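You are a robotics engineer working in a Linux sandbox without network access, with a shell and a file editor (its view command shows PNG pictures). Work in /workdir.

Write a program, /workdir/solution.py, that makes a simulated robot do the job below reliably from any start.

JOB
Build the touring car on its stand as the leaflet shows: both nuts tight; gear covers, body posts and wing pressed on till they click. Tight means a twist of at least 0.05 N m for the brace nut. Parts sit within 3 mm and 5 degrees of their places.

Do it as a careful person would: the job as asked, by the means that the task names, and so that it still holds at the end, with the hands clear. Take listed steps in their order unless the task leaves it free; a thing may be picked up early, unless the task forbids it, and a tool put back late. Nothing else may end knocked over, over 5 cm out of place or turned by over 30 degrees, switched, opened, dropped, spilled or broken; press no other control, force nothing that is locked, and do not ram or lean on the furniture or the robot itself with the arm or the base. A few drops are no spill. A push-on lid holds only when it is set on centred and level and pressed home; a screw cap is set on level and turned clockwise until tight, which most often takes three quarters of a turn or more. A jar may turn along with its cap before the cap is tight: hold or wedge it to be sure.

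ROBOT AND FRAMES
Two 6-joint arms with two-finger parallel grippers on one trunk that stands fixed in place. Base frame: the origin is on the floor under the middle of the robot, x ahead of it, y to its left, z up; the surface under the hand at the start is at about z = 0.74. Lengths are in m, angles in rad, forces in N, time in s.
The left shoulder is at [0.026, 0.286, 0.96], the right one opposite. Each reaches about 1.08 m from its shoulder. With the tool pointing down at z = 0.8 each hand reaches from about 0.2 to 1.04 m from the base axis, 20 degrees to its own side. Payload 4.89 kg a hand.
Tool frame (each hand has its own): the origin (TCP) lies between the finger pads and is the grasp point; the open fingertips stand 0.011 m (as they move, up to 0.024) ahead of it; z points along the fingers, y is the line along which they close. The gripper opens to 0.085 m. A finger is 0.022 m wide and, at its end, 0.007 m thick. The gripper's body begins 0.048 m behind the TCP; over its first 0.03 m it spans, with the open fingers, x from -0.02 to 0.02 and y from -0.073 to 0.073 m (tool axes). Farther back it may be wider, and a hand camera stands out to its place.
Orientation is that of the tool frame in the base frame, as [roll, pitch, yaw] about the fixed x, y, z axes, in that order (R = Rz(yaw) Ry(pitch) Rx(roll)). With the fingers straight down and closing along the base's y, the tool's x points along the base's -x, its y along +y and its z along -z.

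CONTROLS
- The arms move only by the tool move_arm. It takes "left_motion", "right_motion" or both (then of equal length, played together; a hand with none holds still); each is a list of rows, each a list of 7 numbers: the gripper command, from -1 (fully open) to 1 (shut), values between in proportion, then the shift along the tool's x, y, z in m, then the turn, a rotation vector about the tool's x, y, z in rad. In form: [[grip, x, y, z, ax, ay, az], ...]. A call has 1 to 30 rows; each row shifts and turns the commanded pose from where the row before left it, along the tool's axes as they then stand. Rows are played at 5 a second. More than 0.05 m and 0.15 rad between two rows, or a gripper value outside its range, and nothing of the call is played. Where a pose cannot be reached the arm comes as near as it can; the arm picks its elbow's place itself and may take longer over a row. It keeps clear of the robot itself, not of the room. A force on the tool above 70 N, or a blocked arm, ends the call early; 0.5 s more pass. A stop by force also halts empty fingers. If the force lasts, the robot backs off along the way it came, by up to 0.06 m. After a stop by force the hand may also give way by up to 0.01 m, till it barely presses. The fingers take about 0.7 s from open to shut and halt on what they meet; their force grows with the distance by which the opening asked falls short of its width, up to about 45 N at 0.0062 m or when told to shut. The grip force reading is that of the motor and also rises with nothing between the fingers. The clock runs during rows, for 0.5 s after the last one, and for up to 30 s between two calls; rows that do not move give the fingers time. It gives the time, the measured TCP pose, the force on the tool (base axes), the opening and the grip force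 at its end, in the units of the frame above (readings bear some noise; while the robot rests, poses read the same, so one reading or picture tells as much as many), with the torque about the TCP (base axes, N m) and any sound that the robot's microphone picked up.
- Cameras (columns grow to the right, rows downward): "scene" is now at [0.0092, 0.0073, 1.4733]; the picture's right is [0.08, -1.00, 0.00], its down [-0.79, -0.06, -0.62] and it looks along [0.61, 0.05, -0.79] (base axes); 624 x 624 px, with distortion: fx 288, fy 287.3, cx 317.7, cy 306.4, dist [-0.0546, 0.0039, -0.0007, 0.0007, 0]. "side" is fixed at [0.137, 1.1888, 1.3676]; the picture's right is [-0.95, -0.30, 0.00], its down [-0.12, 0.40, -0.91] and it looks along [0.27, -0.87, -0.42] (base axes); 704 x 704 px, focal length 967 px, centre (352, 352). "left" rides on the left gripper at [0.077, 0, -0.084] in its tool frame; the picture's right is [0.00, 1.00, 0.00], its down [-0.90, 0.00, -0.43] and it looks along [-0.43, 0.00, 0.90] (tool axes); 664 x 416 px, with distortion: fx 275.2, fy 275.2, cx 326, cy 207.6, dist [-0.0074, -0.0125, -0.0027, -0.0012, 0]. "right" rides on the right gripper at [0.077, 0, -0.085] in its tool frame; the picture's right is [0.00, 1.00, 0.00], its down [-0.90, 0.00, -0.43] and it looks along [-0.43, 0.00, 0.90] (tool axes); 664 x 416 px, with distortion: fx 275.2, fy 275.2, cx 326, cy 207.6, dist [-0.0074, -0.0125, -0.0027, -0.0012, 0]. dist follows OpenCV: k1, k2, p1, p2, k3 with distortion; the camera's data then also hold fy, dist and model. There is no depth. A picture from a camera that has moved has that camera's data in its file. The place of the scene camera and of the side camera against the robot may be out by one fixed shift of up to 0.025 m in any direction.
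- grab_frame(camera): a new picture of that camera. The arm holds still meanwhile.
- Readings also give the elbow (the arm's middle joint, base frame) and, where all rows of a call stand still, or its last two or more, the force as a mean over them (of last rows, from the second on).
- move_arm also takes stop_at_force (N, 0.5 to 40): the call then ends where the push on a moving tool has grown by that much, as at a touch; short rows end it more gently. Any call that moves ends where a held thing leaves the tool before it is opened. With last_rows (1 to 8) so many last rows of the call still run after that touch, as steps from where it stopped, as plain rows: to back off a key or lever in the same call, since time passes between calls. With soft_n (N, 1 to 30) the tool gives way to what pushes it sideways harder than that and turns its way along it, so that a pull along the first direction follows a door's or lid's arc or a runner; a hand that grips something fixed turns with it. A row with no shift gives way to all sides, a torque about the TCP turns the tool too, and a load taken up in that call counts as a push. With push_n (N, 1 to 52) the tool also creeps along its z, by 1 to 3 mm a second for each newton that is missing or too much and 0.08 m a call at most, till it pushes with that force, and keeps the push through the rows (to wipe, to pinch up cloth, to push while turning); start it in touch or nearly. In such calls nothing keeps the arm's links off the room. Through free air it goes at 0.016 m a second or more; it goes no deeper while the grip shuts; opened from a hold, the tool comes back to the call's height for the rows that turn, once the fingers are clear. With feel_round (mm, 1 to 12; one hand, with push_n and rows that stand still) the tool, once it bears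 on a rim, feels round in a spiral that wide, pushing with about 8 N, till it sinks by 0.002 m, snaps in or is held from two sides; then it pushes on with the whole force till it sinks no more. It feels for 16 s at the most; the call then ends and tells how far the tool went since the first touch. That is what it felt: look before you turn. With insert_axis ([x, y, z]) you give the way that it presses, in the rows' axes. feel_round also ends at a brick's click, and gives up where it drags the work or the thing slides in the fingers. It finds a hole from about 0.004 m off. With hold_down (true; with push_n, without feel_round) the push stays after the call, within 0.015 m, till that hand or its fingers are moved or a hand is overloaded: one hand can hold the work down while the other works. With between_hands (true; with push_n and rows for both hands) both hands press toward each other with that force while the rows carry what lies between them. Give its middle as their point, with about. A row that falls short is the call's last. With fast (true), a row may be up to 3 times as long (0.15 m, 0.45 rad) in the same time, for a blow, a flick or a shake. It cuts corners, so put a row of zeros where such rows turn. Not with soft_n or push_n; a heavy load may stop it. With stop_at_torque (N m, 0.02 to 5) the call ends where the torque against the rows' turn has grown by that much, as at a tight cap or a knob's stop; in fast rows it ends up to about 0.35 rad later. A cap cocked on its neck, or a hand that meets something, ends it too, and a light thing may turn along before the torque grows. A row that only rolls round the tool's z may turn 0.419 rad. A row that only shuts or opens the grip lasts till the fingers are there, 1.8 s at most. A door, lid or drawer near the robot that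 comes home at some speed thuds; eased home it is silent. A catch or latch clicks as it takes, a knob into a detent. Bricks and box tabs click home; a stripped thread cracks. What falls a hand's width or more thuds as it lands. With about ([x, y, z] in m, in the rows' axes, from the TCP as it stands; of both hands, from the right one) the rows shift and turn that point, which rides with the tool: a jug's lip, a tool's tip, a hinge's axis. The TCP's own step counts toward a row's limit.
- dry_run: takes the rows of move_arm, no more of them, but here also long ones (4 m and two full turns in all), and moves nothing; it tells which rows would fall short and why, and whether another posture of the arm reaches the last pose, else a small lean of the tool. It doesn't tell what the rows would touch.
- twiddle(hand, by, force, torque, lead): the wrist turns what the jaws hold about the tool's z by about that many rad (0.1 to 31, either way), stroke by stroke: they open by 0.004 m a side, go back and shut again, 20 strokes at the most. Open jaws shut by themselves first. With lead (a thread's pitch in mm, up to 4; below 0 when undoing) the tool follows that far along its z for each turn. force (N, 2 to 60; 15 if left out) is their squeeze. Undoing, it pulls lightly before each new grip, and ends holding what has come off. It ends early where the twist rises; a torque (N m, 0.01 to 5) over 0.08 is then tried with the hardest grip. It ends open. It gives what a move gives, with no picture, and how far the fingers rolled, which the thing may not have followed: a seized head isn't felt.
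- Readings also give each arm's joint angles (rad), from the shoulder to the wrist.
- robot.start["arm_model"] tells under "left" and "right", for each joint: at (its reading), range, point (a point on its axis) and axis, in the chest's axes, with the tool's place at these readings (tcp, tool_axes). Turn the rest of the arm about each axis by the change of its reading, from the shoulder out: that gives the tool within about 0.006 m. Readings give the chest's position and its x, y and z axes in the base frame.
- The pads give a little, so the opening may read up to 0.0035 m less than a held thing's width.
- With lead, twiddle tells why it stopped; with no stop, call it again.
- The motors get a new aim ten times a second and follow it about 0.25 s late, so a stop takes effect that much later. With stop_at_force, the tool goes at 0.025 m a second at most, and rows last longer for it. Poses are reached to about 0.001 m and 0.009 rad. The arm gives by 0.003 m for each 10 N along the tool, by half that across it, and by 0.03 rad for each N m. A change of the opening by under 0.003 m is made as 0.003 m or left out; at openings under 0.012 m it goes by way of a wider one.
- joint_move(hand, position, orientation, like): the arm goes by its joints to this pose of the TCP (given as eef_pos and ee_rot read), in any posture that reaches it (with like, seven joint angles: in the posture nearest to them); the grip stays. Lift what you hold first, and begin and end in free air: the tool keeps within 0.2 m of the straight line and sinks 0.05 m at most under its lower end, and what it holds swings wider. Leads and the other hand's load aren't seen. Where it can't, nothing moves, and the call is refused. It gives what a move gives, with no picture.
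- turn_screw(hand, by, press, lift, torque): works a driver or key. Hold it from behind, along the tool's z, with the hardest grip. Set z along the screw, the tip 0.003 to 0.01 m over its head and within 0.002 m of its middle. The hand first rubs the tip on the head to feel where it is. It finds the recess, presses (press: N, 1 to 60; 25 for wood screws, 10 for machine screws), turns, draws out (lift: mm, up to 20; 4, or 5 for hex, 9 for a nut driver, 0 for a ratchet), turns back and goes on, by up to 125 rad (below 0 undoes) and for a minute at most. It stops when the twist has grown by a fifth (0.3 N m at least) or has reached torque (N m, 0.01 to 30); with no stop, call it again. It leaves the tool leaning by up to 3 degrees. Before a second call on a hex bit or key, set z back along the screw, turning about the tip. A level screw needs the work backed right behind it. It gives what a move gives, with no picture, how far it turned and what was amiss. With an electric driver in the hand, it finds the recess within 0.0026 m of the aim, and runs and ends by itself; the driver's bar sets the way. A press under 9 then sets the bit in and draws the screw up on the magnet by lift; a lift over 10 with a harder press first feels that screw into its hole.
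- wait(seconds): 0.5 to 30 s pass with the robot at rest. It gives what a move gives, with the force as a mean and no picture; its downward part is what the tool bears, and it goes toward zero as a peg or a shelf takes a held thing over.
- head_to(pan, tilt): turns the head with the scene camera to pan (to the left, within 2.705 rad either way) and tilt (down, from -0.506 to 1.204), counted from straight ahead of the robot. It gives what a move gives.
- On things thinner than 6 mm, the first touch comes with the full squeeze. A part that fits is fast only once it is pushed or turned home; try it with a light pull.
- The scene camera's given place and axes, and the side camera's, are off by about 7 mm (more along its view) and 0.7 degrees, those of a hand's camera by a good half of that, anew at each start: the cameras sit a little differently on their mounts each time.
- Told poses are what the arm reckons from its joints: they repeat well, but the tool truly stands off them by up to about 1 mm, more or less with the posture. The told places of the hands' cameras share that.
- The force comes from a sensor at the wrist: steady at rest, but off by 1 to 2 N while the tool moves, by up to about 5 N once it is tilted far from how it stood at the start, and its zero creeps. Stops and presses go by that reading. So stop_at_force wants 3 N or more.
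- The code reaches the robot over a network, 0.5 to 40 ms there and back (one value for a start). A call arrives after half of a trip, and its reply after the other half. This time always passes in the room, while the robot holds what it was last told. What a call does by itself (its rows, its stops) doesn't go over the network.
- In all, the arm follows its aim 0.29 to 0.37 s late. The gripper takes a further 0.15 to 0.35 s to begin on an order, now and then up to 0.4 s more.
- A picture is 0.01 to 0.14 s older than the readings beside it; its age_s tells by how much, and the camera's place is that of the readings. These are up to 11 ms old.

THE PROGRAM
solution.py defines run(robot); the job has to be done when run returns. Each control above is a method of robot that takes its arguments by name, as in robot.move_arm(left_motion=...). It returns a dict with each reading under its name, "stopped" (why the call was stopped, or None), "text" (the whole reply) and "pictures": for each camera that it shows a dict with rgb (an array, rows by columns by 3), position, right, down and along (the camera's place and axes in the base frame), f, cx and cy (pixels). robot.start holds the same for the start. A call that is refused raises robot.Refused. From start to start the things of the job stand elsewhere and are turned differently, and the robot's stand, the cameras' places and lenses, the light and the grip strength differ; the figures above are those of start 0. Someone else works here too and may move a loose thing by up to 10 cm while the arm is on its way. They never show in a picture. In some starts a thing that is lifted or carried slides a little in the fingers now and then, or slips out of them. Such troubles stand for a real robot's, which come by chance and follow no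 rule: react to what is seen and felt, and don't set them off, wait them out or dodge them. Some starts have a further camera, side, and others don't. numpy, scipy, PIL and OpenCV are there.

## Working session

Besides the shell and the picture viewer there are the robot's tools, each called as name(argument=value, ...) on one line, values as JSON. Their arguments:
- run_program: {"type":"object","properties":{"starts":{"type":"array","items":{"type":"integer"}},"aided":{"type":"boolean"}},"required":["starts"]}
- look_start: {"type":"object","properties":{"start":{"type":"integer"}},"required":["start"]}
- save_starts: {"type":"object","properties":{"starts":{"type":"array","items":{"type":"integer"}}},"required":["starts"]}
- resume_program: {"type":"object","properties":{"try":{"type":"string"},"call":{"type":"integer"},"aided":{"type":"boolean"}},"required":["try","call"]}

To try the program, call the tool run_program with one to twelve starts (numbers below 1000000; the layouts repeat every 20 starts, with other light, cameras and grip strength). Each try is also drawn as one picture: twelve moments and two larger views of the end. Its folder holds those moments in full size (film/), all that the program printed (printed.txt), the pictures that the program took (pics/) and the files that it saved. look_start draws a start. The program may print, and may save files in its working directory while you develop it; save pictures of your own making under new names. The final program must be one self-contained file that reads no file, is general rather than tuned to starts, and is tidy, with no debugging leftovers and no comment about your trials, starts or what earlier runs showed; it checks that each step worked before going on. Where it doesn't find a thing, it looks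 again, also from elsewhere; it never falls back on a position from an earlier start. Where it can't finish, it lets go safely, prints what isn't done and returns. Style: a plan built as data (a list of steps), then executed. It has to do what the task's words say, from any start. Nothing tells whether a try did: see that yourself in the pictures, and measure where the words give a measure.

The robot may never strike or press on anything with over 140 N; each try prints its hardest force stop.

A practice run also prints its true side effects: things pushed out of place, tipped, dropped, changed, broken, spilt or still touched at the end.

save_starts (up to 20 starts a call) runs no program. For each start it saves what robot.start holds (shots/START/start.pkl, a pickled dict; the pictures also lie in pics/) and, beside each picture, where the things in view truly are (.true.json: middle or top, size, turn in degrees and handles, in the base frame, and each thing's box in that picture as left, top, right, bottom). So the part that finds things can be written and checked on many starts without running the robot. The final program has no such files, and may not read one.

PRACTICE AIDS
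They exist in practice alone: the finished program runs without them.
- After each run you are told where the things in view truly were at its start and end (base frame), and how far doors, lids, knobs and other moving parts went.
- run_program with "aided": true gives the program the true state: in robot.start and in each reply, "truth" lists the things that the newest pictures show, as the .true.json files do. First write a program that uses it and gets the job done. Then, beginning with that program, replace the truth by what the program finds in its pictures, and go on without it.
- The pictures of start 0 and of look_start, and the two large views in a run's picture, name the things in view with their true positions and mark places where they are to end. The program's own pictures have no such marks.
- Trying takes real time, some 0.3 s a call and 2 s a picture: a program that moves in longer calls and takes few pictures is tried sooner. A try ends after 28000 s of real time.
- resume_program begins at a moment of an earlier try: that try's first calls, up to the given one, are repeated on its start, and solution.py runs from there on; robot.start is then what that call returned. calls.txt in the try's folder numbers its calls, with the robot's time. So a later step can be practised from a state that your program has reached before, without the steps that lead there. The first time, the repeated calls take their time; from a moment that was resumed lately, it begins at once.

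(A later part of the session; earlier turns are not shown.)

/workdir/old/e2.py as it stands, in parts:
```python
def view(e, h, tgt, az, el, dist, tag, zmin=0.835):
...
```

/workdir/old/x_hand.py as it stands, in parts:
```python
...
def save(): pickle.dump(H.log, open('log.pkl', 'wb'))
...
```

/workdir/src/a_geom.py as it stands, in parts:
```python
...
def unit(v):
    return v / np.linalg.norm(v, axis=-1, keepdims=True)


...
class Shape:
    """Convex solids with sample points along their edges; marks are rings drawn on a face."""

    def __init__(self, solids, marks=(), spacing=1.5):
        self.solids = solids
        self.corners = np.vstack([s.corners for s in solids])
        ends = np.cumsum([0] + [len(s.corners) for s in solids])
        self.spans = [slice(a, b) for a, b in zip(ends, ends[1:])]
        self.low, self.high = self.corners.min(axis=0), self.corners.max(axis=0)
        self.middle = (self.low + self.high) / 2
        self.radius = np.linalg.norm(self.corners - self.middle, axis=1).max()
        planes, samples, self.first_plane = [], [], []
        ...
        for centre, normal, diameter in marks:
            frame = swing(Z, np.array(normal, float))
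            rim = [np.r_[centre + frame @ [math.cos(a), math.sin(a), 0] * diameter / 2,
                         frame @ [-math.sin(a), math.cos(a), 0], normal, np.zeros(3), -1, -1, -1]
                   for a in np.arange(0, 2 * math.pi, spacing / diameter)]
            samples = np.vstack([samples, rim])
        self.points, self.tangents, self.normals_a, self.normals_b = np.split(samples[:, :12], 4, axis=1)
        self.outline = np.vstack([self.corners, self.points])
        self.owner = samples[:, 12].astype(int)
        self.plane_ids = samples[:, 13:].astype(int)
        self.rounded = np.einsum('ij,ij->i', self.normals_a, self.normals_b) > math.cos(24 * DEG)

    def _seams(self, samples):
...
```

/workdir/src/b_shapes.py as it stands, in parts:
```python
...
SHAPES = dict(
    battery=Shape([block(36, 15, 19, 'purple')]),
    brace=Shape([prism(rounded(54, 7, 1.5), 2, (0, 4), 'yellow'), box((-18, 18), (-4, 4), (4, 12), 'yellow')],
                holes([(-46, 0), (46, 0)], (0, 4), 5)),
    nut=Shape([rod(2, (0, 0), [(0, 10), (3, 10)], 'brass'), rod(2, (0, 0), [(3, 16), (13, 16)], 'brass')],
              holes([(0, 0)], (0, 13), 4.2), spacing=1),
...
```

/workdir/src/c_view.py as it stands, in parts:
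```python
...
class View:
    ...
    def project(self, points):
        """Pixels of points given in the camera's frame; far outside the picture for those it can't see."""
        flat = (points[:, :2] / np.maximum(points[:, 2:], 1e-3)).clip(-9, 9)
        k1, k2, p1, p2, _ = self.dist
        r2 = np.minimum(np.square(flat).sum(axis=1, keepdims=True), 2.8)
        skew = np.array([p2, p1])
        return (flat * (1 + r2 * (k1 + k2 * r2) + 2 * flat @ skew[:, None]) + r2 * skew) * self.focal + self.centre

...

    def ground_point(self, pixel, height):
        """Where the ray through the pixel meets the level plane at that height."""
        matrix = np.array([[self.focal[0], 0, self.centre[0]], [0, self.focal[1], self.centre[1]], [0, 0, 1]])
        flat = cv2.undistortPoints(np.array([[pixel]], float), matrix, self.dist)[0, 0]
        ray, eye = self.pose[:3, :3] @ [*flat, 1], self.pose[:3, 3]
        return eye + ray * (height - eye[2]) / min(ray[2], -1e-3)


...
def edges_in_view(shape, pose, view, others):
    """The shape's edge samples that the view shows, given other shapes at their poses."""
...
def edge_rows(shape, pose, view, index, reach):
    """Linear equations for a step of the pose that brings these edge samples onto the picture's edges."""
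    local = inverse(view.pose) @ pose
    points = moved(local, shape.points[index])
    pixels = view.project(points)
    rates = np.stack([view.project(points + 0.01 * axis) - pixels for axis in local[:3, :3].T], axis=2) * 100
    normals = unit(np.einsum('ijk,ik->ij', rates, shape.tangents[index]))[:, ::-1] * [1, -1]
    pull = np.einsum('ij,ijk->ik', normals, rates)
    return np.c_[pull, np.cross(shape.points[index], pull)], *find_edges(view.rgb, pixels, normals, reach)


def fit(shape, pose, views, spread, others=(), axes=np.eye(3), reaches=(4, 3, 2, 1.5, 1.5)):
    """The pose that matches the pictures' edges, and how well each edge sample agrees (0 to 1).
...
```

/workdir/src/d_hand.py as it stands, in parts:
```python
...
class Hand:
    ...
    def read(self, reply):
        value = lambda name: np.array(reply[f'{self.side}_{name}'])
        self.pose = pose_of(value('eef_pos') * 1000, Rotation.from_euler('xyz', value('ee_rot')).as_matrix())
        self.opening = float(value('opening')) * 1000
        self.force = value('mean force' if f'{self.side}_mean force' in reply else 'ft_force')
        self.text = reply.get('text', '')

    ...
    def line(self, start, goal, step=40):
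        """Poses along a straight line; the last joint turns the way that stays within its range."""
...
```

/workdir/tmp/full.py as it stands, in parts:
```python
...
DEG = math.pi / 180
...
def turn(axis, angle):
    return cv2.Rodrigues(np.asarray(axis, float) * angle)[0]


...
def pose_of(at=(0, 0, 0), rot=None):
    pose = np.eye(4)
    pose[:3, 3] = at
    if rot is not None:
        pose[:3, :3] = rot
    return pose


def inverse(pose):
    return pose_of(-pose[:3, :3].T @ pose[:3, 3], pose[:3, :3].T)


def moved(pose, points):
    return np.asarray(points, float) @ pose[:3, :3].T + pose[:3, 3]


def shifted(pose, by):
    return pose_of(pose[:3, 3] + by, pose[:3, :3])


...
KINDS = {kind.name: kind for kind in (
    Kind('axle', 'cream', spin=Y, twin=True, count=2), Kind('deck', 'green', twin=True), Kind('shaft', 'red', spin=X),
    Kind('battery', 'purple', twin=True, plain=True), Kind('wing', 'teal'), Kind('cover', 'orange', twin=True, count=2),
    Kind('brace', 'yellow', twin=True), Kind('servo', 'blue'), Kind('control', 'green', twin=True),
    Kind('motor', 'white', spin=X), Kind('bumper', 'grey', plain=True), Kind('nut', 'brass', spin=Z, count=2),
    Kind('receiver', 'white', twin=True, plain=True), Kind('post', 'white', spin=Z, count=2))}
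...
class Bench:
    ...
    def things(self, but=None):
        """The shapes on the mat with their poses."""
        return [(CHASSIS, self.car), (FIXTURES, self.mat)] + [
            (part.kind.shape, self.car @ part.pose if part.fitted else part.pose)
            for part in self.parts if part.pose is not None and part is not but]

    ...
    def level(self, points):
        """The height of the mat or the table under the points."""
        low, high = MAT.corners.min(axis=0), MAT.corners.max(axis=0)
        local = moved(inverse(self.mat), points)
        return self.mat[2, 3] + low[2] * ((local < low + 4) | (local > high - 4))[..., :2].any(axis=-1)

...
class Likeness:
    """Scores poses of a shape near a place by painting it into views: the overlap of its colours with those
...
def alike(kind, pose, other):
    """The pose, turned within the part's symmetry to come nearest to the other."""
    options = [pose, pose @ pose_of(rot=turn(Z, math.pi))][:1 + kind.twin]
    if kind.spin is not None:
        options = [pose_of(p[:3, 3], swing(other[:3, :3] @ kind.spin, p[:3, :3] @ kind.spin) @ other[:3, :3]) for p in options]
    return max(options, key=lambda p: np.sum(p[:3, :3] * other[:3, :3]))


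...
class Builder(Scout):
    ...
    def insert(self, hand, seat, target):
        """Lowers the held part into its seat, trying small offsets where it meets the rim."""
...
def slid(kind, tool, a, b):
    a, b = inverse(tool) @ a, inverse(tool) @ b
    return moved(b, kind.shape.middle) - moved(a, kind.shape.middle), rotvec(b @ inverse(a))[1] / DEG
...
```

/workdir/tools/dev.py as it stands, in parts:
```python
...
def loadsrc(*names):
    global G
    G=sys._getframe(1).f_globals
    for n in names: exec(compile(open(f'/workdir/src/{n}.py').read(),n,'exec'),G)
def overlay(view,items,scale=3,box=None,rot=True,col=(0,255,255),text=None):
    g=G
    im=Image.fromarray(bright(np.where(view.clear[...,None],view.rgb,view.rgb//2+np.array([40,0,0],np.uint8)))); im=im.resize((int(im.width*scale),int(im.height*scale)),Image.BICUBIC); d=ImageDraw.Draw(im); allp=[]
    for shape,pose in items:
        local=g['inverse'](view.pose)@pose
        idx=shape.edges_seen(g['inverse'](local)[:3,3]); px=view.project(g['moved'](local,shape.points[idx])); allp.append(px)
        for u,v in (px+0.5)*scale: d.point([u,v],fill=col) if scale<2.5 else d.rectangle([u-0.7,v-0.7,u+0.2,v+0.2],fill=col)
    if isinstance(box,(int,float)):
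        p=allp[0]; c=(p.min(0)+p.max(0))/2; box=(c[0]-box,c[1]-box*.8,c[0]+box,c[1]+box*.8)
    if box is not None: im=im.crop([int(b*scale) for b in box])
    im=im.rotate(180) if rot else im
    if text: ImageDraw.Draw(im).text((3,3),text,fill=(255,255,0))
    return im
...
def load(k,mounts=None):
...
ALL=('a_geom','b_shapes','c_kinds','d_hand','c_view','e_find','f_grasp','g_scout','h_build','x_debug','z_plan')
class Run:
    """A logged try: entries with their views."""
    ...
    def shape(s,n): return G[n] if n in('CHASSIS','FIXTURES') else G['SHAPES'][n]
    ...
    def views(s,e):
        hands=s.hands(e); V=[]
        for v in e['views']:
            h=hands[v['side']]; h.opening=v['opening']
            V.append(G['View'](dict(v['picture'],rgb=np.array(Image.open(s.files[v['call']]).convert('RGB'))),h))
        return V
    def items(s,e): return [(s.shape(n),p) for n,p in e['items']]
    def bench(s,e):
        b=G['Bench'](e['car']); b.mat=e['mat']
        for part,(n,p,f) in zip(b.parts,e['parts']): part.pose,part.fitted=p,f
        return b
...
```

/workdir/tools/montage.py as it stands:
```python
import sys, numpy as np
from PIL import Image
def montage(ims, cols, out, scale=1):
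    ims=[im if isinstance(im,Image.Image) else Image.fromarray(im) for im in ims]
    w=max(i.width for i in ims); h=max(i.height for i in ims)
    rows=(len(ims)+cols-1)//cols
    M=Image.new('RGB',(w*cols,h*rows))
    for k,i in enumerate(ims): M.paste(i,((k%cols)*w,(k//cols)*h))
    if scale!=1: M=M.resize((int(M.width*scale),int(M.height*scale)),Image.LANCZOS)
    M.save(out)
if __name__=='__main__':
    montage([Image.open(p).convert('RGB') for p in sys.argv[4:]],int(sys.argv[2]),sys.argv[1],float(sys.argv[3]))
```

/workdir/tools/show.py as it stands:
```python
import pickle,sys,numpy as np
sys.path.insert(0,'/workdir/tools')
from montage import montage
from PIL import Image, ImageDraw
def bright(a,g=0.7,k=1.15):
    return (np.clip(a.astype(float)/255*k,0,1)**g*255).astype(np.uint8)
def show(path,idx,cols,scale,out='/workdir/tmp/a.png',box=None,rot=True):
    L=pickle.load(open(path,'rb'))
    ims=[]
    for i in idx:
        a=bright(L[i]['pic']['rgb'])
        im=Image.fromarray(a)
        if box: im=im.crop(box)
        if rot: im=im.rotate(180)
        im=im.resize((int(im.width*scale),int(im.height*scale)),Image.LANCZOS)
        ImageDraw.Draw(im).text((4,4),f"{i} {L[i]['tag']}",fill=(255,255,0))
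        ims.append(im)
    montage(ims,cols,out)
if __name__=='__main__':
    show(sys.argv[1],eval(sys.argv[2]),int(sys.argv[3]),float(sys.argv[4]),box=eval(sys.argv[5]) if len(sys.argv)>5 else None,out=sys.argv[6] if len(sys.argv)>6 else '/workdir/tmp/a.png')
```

View /workdir/tmp/a.png

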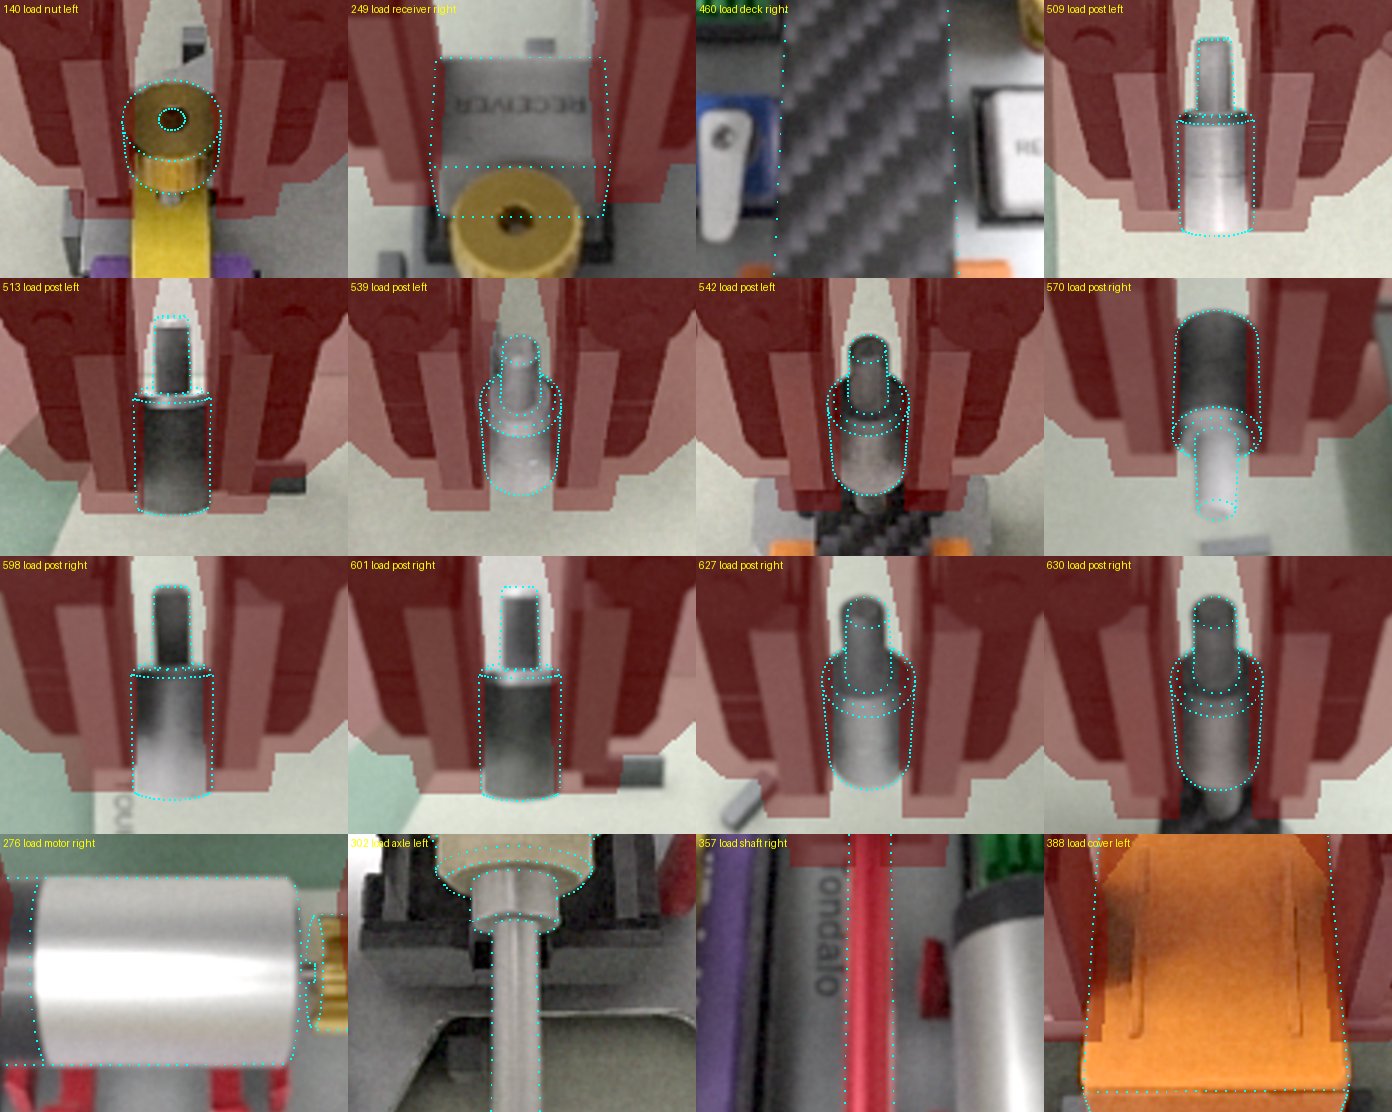

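```bash
cd /workdir && python - <<'E'
s=open('src/c_view.py').read()
s=s.replace('''    def ground_point(self''','''    @functools.cached_property
    def edges(self):
        """For eight directions, how clearly an edge runs that way near each pixel, against its surroundings."""
        smooth = cv2.GaussianBlur(self.rgb.astype(np.float32), (0, 0), 0.6)
        right, down = (cv2.Scharr(smooth, -1, *order, scale=1 / 32) for order in ((1, 0), (0, 1)))
        products = [(a * b).sum(axis=2) for a, b in ((down, down), (right, down), (right, right))]
        maps = []
        for angle in np.arange(8) * math.pi / 8:
            c, s = math.cos(angle), math.sin(angle)
            across = products[0] * c * c - products[1] * 2 * c * s + products[2] * s * s
            square = np.maximum(across - 4 * (products[0] + products[2] - across), 0)
            normal = cv2.line(np.zeros((3, 3), np.uint8), *[(1 - k * round(s), 1 + k * round(c)) for k in (-1, 1)], 1)
            crest = square / (square + 64) * (across >= cv2.dilate(across, normal))
            near = np.minimum(cv2.GaussianBlur(crest, (0, 0), 1.3) * 3.3, 1)
            maps.append(((near - 0.7 * cv2.blur(near, (15, 15)) - 0.1) * self.clear).astype(np.float16))
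        return np.pad(maps, ((0, 0), (1, 1), (1, 1)))

    def ground_point(self''')
s+='''

def sweep(shape, pose, view, others, shifts, turns, count):
    """Of all these shifts and turns (about the shape's middle) of the pose, so many that match the view's edges
    best, no two of them alike."""
    middle, eye, found = moved(pose, shape.middle), inverse(view.pose), []
    for rot in turns:
        turned = pose_of(middle, rot) @ shifted(pose, -middle)
        index = edges_in_view(shape, turned, view, others)
        stride = len(index) // 160 + 1
        points = moved(eye @ turned, shape.points[index[::stride]])
        runs = view.project(points + shape.tangents[index[::stride]] @ (eye @ turned)[:3, :3].T) - view.project(points)
        ways = np.rint(np.arctan2(runs[:, 1], runs[:, 0]) * 8 / math.pi).astype(int) % 8
        pixels = view.project((points + (shifts @ eye[:3, :3].T)[:, None]).reshape(-1, 3))
        column, row = np.rint(pixels + 1).clip(0, view.size + 1).astype(int).T.reshape(2, len(shifts), -1)
        scores = view.edges[ways, row, column].sum(axis=1, dtype=float) * stride
        found += [(scores[k], shifted(turned, shifts[k])) for k in np.argsort(-scores)[:30]]
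    best, corners = [], shape.corners[::len(shape.corners) // 12 + 1]
    for _, pose in sorted(found, key=lambda pair: -pair[0]):
        if len(best) < count and all(np.abs(moved(pose, corners) - moved(other, corners)).max() > 2.5 for other in best):
            best.append(pose)
    return best
'''
open('src/c_view.py','w').write(s)
E
cat > tmp/h1.py <<'E'
import sys; sys.path.insert(0,'/workdir/tools')
from dev import *
loadsrc(*ALL)
import glob,collections
rng=np.random.default_rng(0); out=[]
def grid(*spans): return np.array(list(itertools.product(*[np.linspace(-a,a,2*round(a/s)+1) if a else [0] for a,s in spans])))
for r in (sorted(glob.glob('runs/016_start*'))+['runs/013_start4'])[int(sys.argv[1])::2]:
    R=Run(r.split('/')[1]); last=None
    for e in R.log:
        if e['tag'].startswith('grasp'): last=None
        if not e['tag'].startswith('load'): continue
        kind=KINDS[e['tag'].split()[1]]; v=R.views(e)[0]; tool=v.hand.pose; b=R.bench(e); things=b.things()
        if last is None: last=inverse(tool)@R.items(e)[1][1]
        nominal=tool@last; t=time.time()
        L=Likeness(kind.shape,kind.key,[v],things,moved(nominal,kind.shape.middle),grain=0.7)
        p0,w0=fit(kind.shape,nominal,[v],(0.5,0.1,0.02,1e-3,1e-3,1e-3),things,axes=tool[:3,:3])
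        step=min(3*DEG,1.2/kind.shape.radius); 
        starts=sweep(kind.shape,nominal,v,things,grid((12,.8),(0,0),(8,1.3))@tool[:3,:3].T,[turn(tool[:3,1],a) for a in np.arange(-14,15)*max(step,1.5*DEG)],4)
        fits=[fit(kind.shape,s,[v],(1,0.1,1,1e-3,0.03,1e-3),things,axes=tool[:3,:3],reaches=(3,2,1.5,1.5)) for s in starts]
        rec=dict(run=r[-3:],call=e['call'],kind=kind.name,h0=(slid(kind,tool,nominal,p0),w0.sum(),len(w0),L(p0),p0),h1=[(slid(kind,tool,nominal,p),w.sum(),len(w),L(p),p) for p,w in fits],t=time.time()-t,nominal=nominal)
        out.append(rec)
pickle.dump(out,open(f'tmp/h1_{sys.argv[1]}.pkl','wb'))
E
(OMP_NUM_THREADS=1 python tmp/h1.py 0 & OMP_NUM_THREADS=1 python tmp/h1.py 1; wait); cat > tmp/h2.py <<'E'
import pickle,numpy as np,collections
R=sum((pickle.load(open(f'tmp/h1_{k}.pkl','rb')) for k in(0,1)),[])
print(len(R),np.mean([r['t'] for r in R]))
by=collections.defaultdict(list)
for r in R:
    n=max(h[2] for h in [r['h0']]+r['h1']); sc=lambda h:(h[1]-0.2*h[2])/n+0.5*h[3]
    b=max(r['h1'],key=sc); by[r['kind']].append((sc(b)-sc(r['h0']),r,b))
f=lambda h:f"x{h[0][0][0]:+.1f} z{h[0][0][2]:+.1f} p{h[0][1]:+.0f} w{h[1]/h[2]:.2f} L{h[3]:.2f}"
for k,v in by.items():
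    v.sort(key=lambda t:-t[0]); print(k,len(v),'gain pct',np.percentile([t[0] for t in v],[10,50,90]).round(2),'median x,z,p',np.median([[t[2][0][0][0],t[2][0][0][2],t[2][0][1]] for t in v],0).round(1),'x0 sd',np.std([t[1]['h0'][0][0][0] for t in v]).round(2), 'w0',np.percentile([t[1]['h0'][1]/t[1]['h0'][2] for t in v],[0,50]).round(2))
    for g,r,b in v[:4]: print(f"    {r['run']} {r['call']:4d} gain {g:.2f} | {f(r['h0'])} | {f(b)}")
E
python tmp/h2.py
```

```text
246 0.6367961769181538
battery 24 gain pct [0.04 0.11 0.25] median x,z,p [-0.7  1.  -0.2] x0 sd 0.57 w0 [0.08 0.37]
    107   74 gain 0.27 | x-0.1 z+0.0 p-0 w0.37 L0.88 | x-1.0 z+2.0 p-1 w0.64 L0.89
    113   70 gain 0.26 | x-0.1 z-0.0 p-0 w0.08 L0.48 | x-9.4 z+1.4 p+18 w0.31 L0.58
    113  148 gain 0.25 | x+0.5 z+0.0 p+0 w0.35 L0.95 | x+1.3 z-3.2 p-10 w0.68 L0.88
    109   93 gain 0.24 | x-0.1 z+0.0 p+0 w0.35 L0.88 | x-3.2 z+3.4 p-1 w0.59 L0.89
brace 22 gain pct [-0.    0.02  0.09] median x,z,p [-0.  -0.1 -0.6] x0 sd 0.38 w0 [0.26 0.5 ]
    113  174 gain 0.13 | x-0.4 z+0.0 p-0 w0.55 L0.66 | x-1.0 z+1.7 p-1 w0.68 L0.67
    113  177 gain 0.10 | x-0.8 z-0.0 p+0 w0.49 L0.67 | x-0.8 z-5.3 p-6 w0.62 L0.64
    112  101 gain 0.09 | x-0.1 z-0.0 p-0 w0.40 L0.69 | x+0.1 z-0.7 p-0 w0.50 L0.69
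    rt4  124 gain 0.09 | x+0.1 z+0.0 p+0 w0.26 L0.67 | x-0.9 z+2.7 p-9 w0.37 L0.66
nut 34 gain pct [0.02 0.1  0.18] median x,z,p [-2.2  2.6  0.6] x0 sd 0.44 w0 [0.25 0.43]
    106  129 gain 0.26 | x-0.3 z+0.0 p+0 w0.56 L0.74 | x-3.8 z+5.0 p-0 w0.77 L0.78
    106  126 gain 0.25 | x-0.1 z+0.0 p+0 w0.44 L0.76 | x-2.5 z+3.9 p+2 w0.66 L0.80
    119  126 gain 0.24 | x-1.0 z-0.0 p+0 w0.38 L0.70 | x-3.9 z+3.9 p+3 w0.61 L0.74
    112  160 gain 0.19 | x+0.0 z+0.0 p+0 w0.31 L0.70 | x-3.7 z+4.9 p+2 w0.48 L0.74
control 12 gain pct [-0.07  0.01  0.02] median x,z,p [ 0.8 -0.6  0.8] x0 sd 0.19 w0 [0.38 0.46]
    107  198 gain 0.06 | x+0.0 z+0.0 p-0 w0.39 L0.88 | x-6.8 z+8.6 p-32 w0.42 L0.87
    112  186 gain 0.02 | x-0.0 z-0.0 p-0 w0.50 L0.77 | x+0.4 z-0.9 p-1 w0.53 L0.76
    116  205 gain 0.02 | x-0.1 z-0.0 p-0 w0.52 L0.79 | x+0.3 z-0.7 p+0 w0.54 L0.79
    rt4  217 gain 0.02 | x+0.3 z-0.0 p-0 w0.46 L0.77 | x+1.6 z-2.0 p+1 w0.48 L0.76
servo 14 gain pct [0.04 0.09 0.14] median x,z,p [-1.1  1.4  0.8] x0 sd 0.27 w0 [0.27 0.35]
    101  236 gain 0.18 | x+0.2 z+0.0 p-0 w0.33 L0.82 | x-5.4 z+7.7 p+9 w0.47 L0.86
    107  222 gain 0.15 | x-0.4 z+0.0 p-0 w0.34 L0.82 | x-5.6 z+6.8 p+9 w0.46 L0.85
    rt4  260 gain 0.13 | x+0.1 z+0.0 p-0 w0.30 L0.80 | x-1.8 z+2.8 p+1 w0.43 L0.83
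    112  217 gain 0.12 | x+0.2 z+0.0 p-0 w0.34 L0.80 | x-0.8 z+1.5 p+0 w0.47 L0.82
receiver 14 gain pct [0.03 0.15 0.24] median x,z,p [-1.2 -0.   2.5] x0 sd 0.51 w0 [0.17 0.51]
    rt4  290 gain 0.28 | x-0.3 z-0.0 p-0 w0.17 L0.39 | x-0.7 z+6.8 p+24 w0.54 L0.22
    101  288 gain 0.25 | x-0.4 z-0.0 p-0 w0.50 L0.32 | x-4.2 z-0.1 p-42 w0.77 L0.32
    107  246 gain 0.23 | x-0.3 z-0.0 p-0 w0.51 L0.90 | x+0.6 z-1.4 p+6 w0.77 L0.89
    119  291 gain 0.22 | x-0.4 z-0.0 p-0 w0.36 L0.65 | x+0.5 z-1.7 p+14 w0.54 L0.65
motor 12 gain pct [0.   0.05 0.11] median x,z,p [-2.2  3.2 -4.7] x0 sd 0.34 w0 [0.29 0.43]
    107  276 gain 0.15 | x-0.1 z-0.0 p+0 w0.29 L0.76 | x-3.2 z+3.1 p-25 w0.43 L0.77
    112  277 gain 0.11 | x+0.3 z+0.0 p+0 w0.42 L0.73 | x-0.3 z+1.5 p-27 w0.52 L0.75
    107  273 gain 0.10 | x-0.8 z-0.0 p+0 w0.36 L0.82 | x-2.0 z+2.0 p+0 w0.44 L0.86
    rt4  323 gain 0.07 | x-0.1 z+0.0 p+0 w0.45 L0.71 | x-0.6 z+0.8 p-25 w0.52 L0.71
axle 24 gain pct [0.03 0.08 0.12] median x,z,p [-3.1  5.6 -0.3] x0 sd 0.24 w0 [0.18 0.29]
    119  347 gain 0.14 | x+0.1 z+0.0 p-0 w0.18 L0.68 | x-2.9 z+5.6 p+0 w0.32 L0.68
    112  359 gain 0.13 | x-0.3 z-0.0 p-0 w0.23 L0.69 | x-3.8 z+6.6 p-0 w0.34 L0.72
    rt4  383 gain 0.12 | x+0.3 z+0.0 p+0 w0.24 L0.67 | x-2.6 z+5.7 p-0 w0.35 L0.69
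    101  338 gain 0.11 | x-0.2 z+0.0 p+0 w0.36 L0.65 | x-2.6 z+4.7 p-1 w0.42 L0.67
shaft 14 gain pct [0.04 0.07 0.13] median x,z,p [-0.5  2.4  0.1] x0 sd 0.25 w0 [0.33 0.38]
    112  417 gain 0.14 | x+0.1 z+0.0 p-0 w0.50 L0.60 | x-1.2 z+8.5 p+5 w0.61 L0.64
    101  391 gain 0.13 | x+0.0 z+0.0 p-0 w0.39 L0.71 | x-0.3 z+2.2 p-1 w0.52 L0.72
    rt4  415 gain 0.11 | x-0.1 z+0.0 p-0 w0.33 L0.67 | x+0.1 z+7.1 p+3 w0.43 L0.69
    101  394 gain 0.11 | x-0.1 z+0.0 p-0 w0.38 L0.75 | x-0.8 z+4.7 p-0 w0.48 L0.76
cover 27 gain pct [0.07 0.13 0.28] median x,z,p [-0.9  1.2 -1.1] x0 sd 0.42 w0 [0.33 0.51]
    107  384 gain 0.36 | x-1.1 z+0.0 p+0 w0.42 L0.88 | x-2.2 z+1.8 p-2 w0.80 L0.88
    rt4  528 gain 0.29 | x-0.2 z+0.0 p+0 w0.33 L0.89 | x-3.1 z+5.3 p-6 w0.59 L0.93
    101  508 gain 0.28 | x+0.0 z-0.0 p-0 w0.35 L0.90 | x-1.1 z+2.0 p-4 w0.63 L0.90
    116  422 gain 0.28 | x-0.2 z+0.0 p-0 w0.43 L0.88 | x-2.1 z+2.4 p-2 w0.69 L0.91
deck 17 gain pct [-0.03  0.05  0.18] median x,z,p [-0.6 -0.1 -1.9] x0 sd 0.31 w0 [0.2  0.45]
    107  456 gain 0.26 | x+0.3 z+0.0 p-0 w0.49 L0.66 | x-1.5 z+1.6 p-0 w0.74 L0.68
    112  518 gain 0.18 | x+0.5 z+0.0 p-0 w0.58 L0.62 | x-1.0 z+1.6 p+0 w0.76 L0.63
    rt4  721 gain 0.17 | x+0.4 z+0.0 p+0 w0.20 L0.59 | x-1.2 z+3.1 p-4 w0.37 L0.60
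    119  511 gain 0.16 | x-0.0 z+0.0 p-0 w0.60 L0.61 | x-1.8 z+1.1 p+0 w0.76 L0.63
post 21 gain pct [0.02 0.09 0.24] median x,z,p [0.8 0.2 9. ] x0 sd 0.56 w0 [0.22 0.4 ]
    107  627 gain 0.27 | x-0.5 z-0.0 p-0 w0.22 L0.38 | x+3.9 z+6.5 p-32 w0.39 L0.65
    112  548 gain 0.25 | x-0.2 z+0.0 p-0 w0.42 L0.50 | x-3.8 z+7.9 p+15 w0.57 L0.55
    107  513 gain 0.24 | x+0.1 z+0.0 p-0 w0.43 L0.23 | x+2.0 z-1.4 p+17 w0.62 L0.22
    rt4  777 gain 0.23 | x+0.3 z+0.0 p-0 w0.40 L0.19 | x+2.2 z-1.1 p+17 w0.57 L0.18
wing 5 gain pct [0.07 0.16 0.27] median x,z,p [ 0.8  0.6 -0.7] x0 sd 0.74 w0 [0.34 0.55]
    rt4  989 gain 0.28 | x-0.6 z-0.0 p-0 w0.36 L0.92 | x+1.2 z+0.4 p-1 w0.63 L0.94
    rt4  963 gain 0.26 | x-0.8 z-0.0 p-0 w0.34 L0.91 | x+0.8 z+1.1 p-1 w0.59 L0.95
    107  674 gain 0.16 | x-0.5 z+0.0 p+0 w0.55 L0.91 | x-0.6 z+0.7 p-0 w0.71 L0.92
    rt4  960 gain 0.12 | x+1.2 z-0.0 p-0 w0.59 L0.92 | x+1.0 z+0.6 p-1 w0.71 L0.93
bumper 6 gain pct [0.03 0.05 0.06] median x,z,p [-2.3  6.8 -6.8] x0 sd 0.32 w0 [0.17 0.21]
    112  306 gain 0.06 | x+1.1 z+0.0 p-0 w0.19 L0.56 | x-2.5 z+6.8 p-10 w0.23 L0.60
    rt4 1066 gain 0.06 | x+1.0 z-0.0 p-0 w0.17 L0.80 | x+1.4 z-0.6 p-1 w0.24 L0.79
    112  301 gain 0.05 | x+0.9 z+0.0 p-0 w0.22 L0.60 | x-3.1 z+7.5 p-14 w0.26 L0.63
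    107  728 gain 0.04 | x+0.4 z-0.0 p-0 w0.25 L0.73 | x-2.1 z+5.2 p-4 w0.28 L0.76
```

```bash
cd /workdir && cat > tmp/v1.py <<'E'
import sys; sys.path.insert(0,'/workdir/tools')
from dev import *
loadsrc(*ALL)
H=sum((pickle.load(open(f'tmp/h1_{k}.pkl','rb')) for k in(0,1)),[])
ims=[]
for a in sys.argv[1:]:
    run,c=a.split(':'); r=[h for h in H if h['run']==run and h['call']==int(c)][0]
    R=Run('013_start4' if run=='rt4' else '016_start'+run); e=[e for e in R.log if e['call']==int(c)][-1]; v=R.views(e)[0]; v.clear[:]=True
    sh=KINDS[r['kind']].shape; px=v.pixels(moved(r['nominal'],sh.corners)); half=min(np.ptp(px,axis=0).max()*0.68,200)
    ims.append(overlay(v,[(sh,r['nominal'])],233/half,half,text=a).resize((466,373)))
o=Image.new('RGB',(1398,373*-(-len(ims)//3)))
for k,im in enumerate(ims): o.paste(im,(k%3*466,k//3*373))
o.save('tmp/a.png')
E
OMP_NUM_THREADS=1 python tmp/v1.py 107:384 116:422 107:74 106:126 107:246 107:222 101:338 107:456 107:674
```

```text
(no output)
```

View /workdir/tmp/a.png

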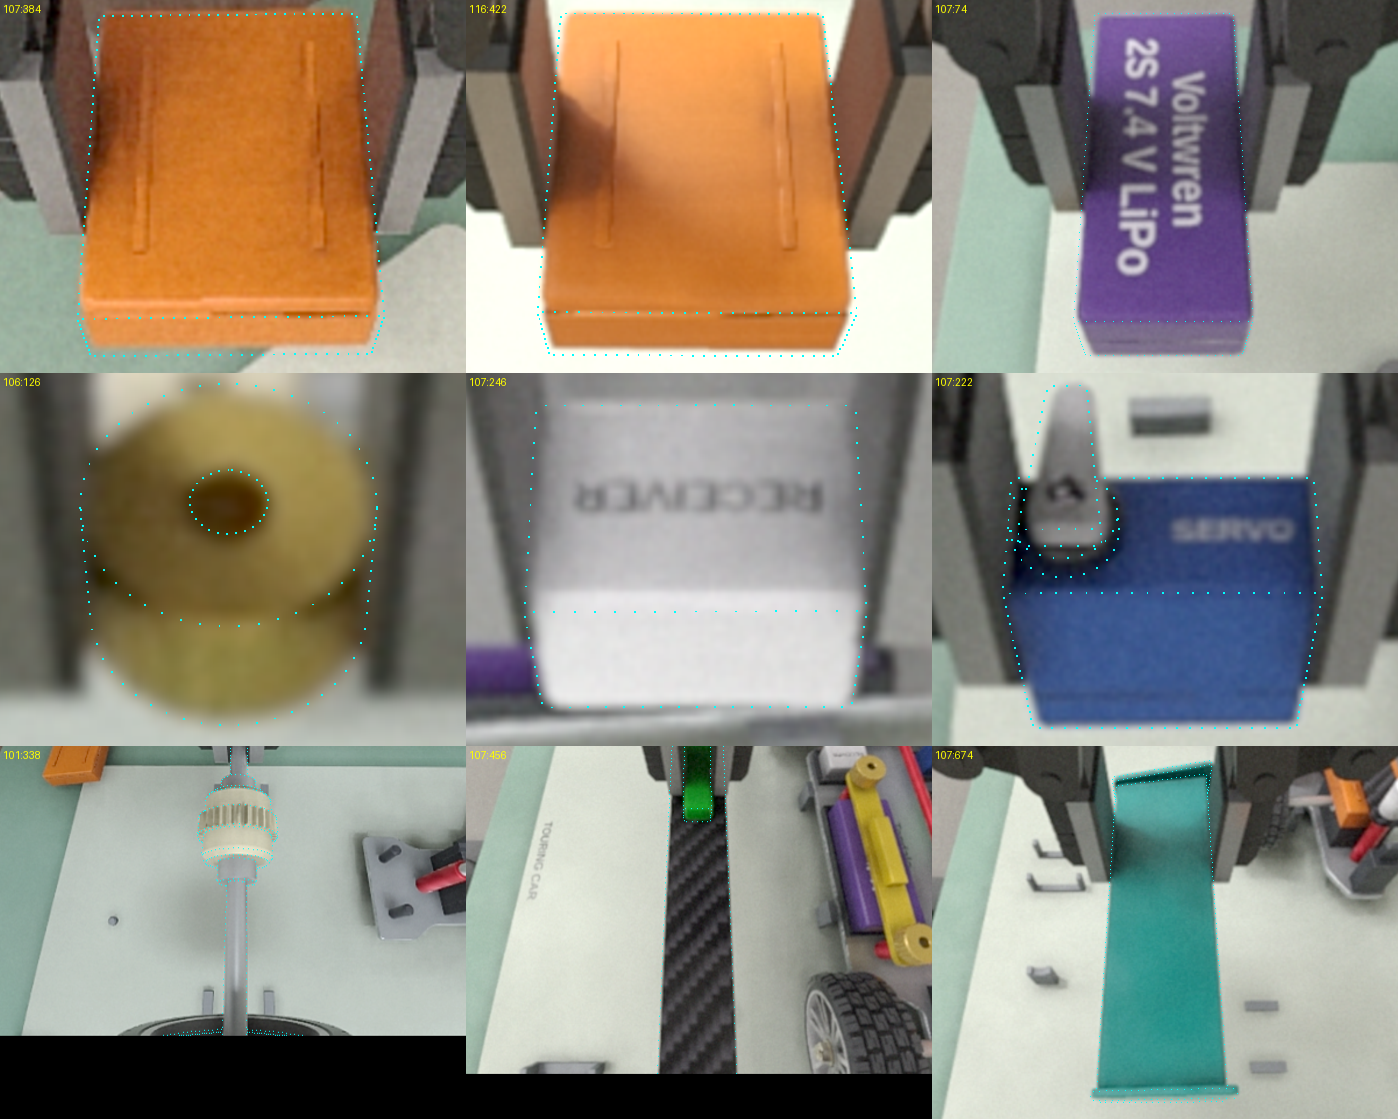

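```bash
cd /workdir && python - <<'E'
s=open('src/a_geom.py').read()
s=s.replace('''    """Convex solids with sample points along their edges; marks are rings drawn on a face."""

    def __init__(self, solids, marks=(), spacing=1.5):''','''    """Convex solids with sample points along their edges, which are rounded by the fillet; marks are the rims
    of holes in a face."""

    def __init__(self, solids, marks=(), spacing=1.5, fillet=0):''')
s=s.replace('''        self.owner = samples[:, 12].astype(int)
        self.plane_ids = samples[:, 13:].astype(int)
''','''        self.owner = samples[:, 12].astype(int)  #dbg
        self.plane_ids = samples[:, 13:].astype(int)  #dbg
''')
s=s.replace('''        self.rounded = np.einsum('ij,ij->i', self.normals_a, self.normals_b) > math.cos(24 * DEG)
''','''        cosines = np.einsum('ij,ij->i', self.normals_a, self.normals_b)
        self.rounded = cosines > math.cos(24 * DEG)
        inset = (np.sqrt(2 / (1 + cosines.clip(-0.3))) - 1) * self.normals_b.any(axis=1)
        self.traces = self.points - fillet * inset[:, None] * unit(self.normals_a + self.normals_b)
''')
open('src/a_geom.py','w').write(s)
s=open('src/c_view.py').read()
s=s.replace("points = moved(local, shape.points[index])","points = moved(local, shape.traces[index])").replace("moved(eye @ turned, shape.points[index[::stride]])","moved(eye @ turned, shape.traces[index[::stride]])")
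open('src/c_view.py','w').write(s)
E
sed -i 's/shape.points\[idx\])); allp/shape.traces[idx])); allp/' tools/dev.py
cat > tmp/f1.py <<'E'
import sys; sys.path.insert(0,'/workdir/tools')
from dev import *
loadsrc(*ALL)
import glob,collections
def episodes(names):
    out=collections.defaultdict(list)
    for r in sorted(glob.glob('runs/016_start*'))+['runs/013_start4']:
        R=Run(r.split('/')[1])
        for k,e in enumerate(R.log[:-1]):
            if e['tag'].startswith('locate') and e['tag'].split()[1] in names and R.log[k+1]['tag'].startswith('grasp') and k+2<len(R.log) and R.log[k+2]['tag'].startswith('load'):
                if r[-3:]=='113' and e['call']<120: continue
                n=e['tag'].split()[1]; p=R.items(e)[0][1]; V=R.views(e); g=R.views(R.log[k+1]); b=R.bench(e)
                things=[(s,q) for s,q in b.things() if not (s is SHAPES[n] and np.linalg.norm(q[:3,3]-p[:3,3])<25)]
                l=R.log[k+2]; lv=R.views(l)[0]
                out[n].append(dict(pose=p,views=V+g*(g[0].hand.side==V[0].hand.side),things=things,load=(lv,R.items(l)[1][1]),name=(r[-3:],e['call']),level=b.level(moved(p,SHAPES[n].middle))))
    return out
def setf(sh,r):
    c=np.einsum('ij,ij->i',sh.normals_a,sh.normals_b); inset=(np.sqrt(2/(1+c.clip(-0.3)))-1)*sh.normals_b.any(1)
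    sh.traces=sh.points-r*inset[:,None]*unit(sh.normals_a+sh.normals_b)
if __name__=='__main__':
  for n in list(KINDS)[int(sys.argv[1])::2]:
    E=episodes([n])[n][:10]; sh=SHAPES[n]; line=f'{n:9s}{len(E):2d} '
    for r in (0,0.6,1.2,1.8,2.6):
        setf(sh,r); a=[];d=[];h=[]
        for ep in E:
            p,w=fit(sh,ep['pose'],ep['views'],(3,3,3,.05,.05,.05),ep['things']); a.append(w.mean())
            v,nom=ep['load']; tool=v.hand.pose
            q,w=fit(sh,nom,[v],(2,.1,2,1e-3,0.005,1e-3),axes=tool[:3,:3],reaches=(5,4,3,2,1.5,1.5)); d.append([*slid(KINDS[n],tool,nom,q)[0][[0,2]],w.mean()])
        line+=f'| r{r} {np.mean(a):.3f} hand {np.median(d,0)[0]:+.1f} {np.median(d,0)[1]:+.1f} {np.mean(d,0)[2]:.2f} '
    print(line,flush=True)
E
(OMP_NUM_THREADS=1 python tmp/f1.py 0 & OMP_NUM_THREADS=1 python tmp/f1.py 1; wait)
```

```text
deck      6 | r0 0.486 hand -0.6 +0.9 0.73 | r0.6 0.509 hand +0.5 -0.8 0.71 | r1.2 0.499 hand +1.7 -2.5 0.69 | r1.8 0.441 hand +2.7 -4.0 0.66 | r2.6 0.360 hand +3.9 -5.8 0.57 
battery  10 | r0 0.599 hand -0.4 +0.6 0.49 | r0.6 0.624 hand -0.2 +0.1 0.50 | r1.2 0.603 hand +0.0 -0.3 0.51 | r1.8 0.589 hand +0.4 -0.7 0.52 | r2.6 0.507 hand +0.8 -1.8 0.51 
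axle     10 | r0 0.288 hand -0.3 +0.1 0.29 | r0.6 0.282 hand -0.1 -0.6 0.28 | r1.2 0.272 hand -0.1 -1.0 0.29 | r1.8 0.265 hand -0.1 -1.1 0.27 | r2.6 0.262 hand +0.0 -0.8 0.26 
cover    10 | r0 0.574 hand -0.4 +0.4 0.59 | r0.6 0.640 hand +0.2 -0.6 0.57 | r1.2 0.591 hand +0.8 -1.5 0.56 | r1.8 0.497 hand +1.4 -2.5 0.55 | r2.6 0.391 hand +2.1 -3.8 0.53 
shaft     7 | r0 0.494 hand -0.2 +0.8 0.42 | r0.6 0.491 hand -0.3 +0.5 0.43 | r1.2 0.476 hand -0.3 -0.0 0.46 | r1.8 0.447 hand -0.2 -0.4 0.43 | r2.6 0.440 hand +0.0 -0.2 0.44 
wing      2 | r0 0.503 hand +0.3 +0.4 0.69 | r0.6 0.562 hand +0.4 -0.1 0.66 | r1.2 0.528 hand +0.5 -1.0 0.60 | r1.8 0.411 hand +0.8 -2.0 0.47 | r2.6 0.385 hand +0.5 -0.3 0.33 
servo     7 | r0 0.472 hand -0.6 +1.3 0.45 | r0.6 0.419 hand +0.4 -0.5 0.43 | r1.2 0.400 hand +1.4 -1.8 0.42 | r1.8 0.382 hand +2.3 -3.3 0.42 | r2.6 0.327 hand +3.5 -4.3 0.35 
brace    10 | r0 0.537 hand -0.2 +0.1 0.53 | r0.6 0.576 hand +0.0 -0.8 0.52 | r1.2 0.515 hand +0.2 -1.0 0.45 | r1.8 0.430 hand +0.5 -1.6 0.39 | r2.6 0.367 hand +0.9 -1.9 0.32 
motor     6 | r0 0.464 hand -0.7 +0.6 0.44 | r0.6 0.480 hand -0.6 +0.4 0.43 | r1.2 0.471 hand -0.5 +0.9 0.43 | r1.8 0.426 hand -0.7 +0.8 0.48 | r2.6 0.371 hand -0.3 +0.1 0.41 
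control   6 | r0 0.490 hand +0.8 -1.2 0.51 | r0.6 0.480 hand +1.0 -1.5 0.48 | r1.2 0.426 hand +0.6 -0.2 0.35 | r1.8 0.380 hand +1.1 -1.5 0.32 | r2.6 0.422 hand +1.6 -2.0 0.39 
bumper    3 | r0 0.537 hand +0.9 +0.3 0.24 | r0.6 0.533 hand +1.0 -0.0 0.22 | r1.2 0.497 hand +1.1 -0.4 0.22 | r1.8 0.441 hand +1.0 -0.6 0.20 | r2.6 0.379 hand +1.0 -0.7 0.20 
nut      10 | r0 0.515 hand -1.0 +0.9 0.51 | r0.6 0.542 hand -0.1 -0.5 0.55 | r1.2 0.492 hand +0.8 -1.5 0.53 | r1.8 0.425 hand +1.2 -2.1 0.48 | r2.6 0.366 hand +1.3 -1.7 0.38 
receiver  7 | r0 0.534 hand -0.5 -0.1 0.57 | r0.6 0.569 hand +0.0 -0.9 0.56 | r1.2 0.550 hand +0.6 -2.0 0.53 | r1.8 0.487 hand +1.1 -2.6 0.48 | r2.6 0.410 hand +0.3 -1.5 0.47 
post     10 | r0 0.466 hand -1.0 +0.9 0.41 | r0.6 0.492 hand -0.2 -0.0 0.43 | r1.2 0.498 hand +0.6 -0.9 0.43 | r1.8 0.494 hand +1.0 -1.3 0.42 | r2.6 0.463 hand +1.4 -1.8 0.40 
```

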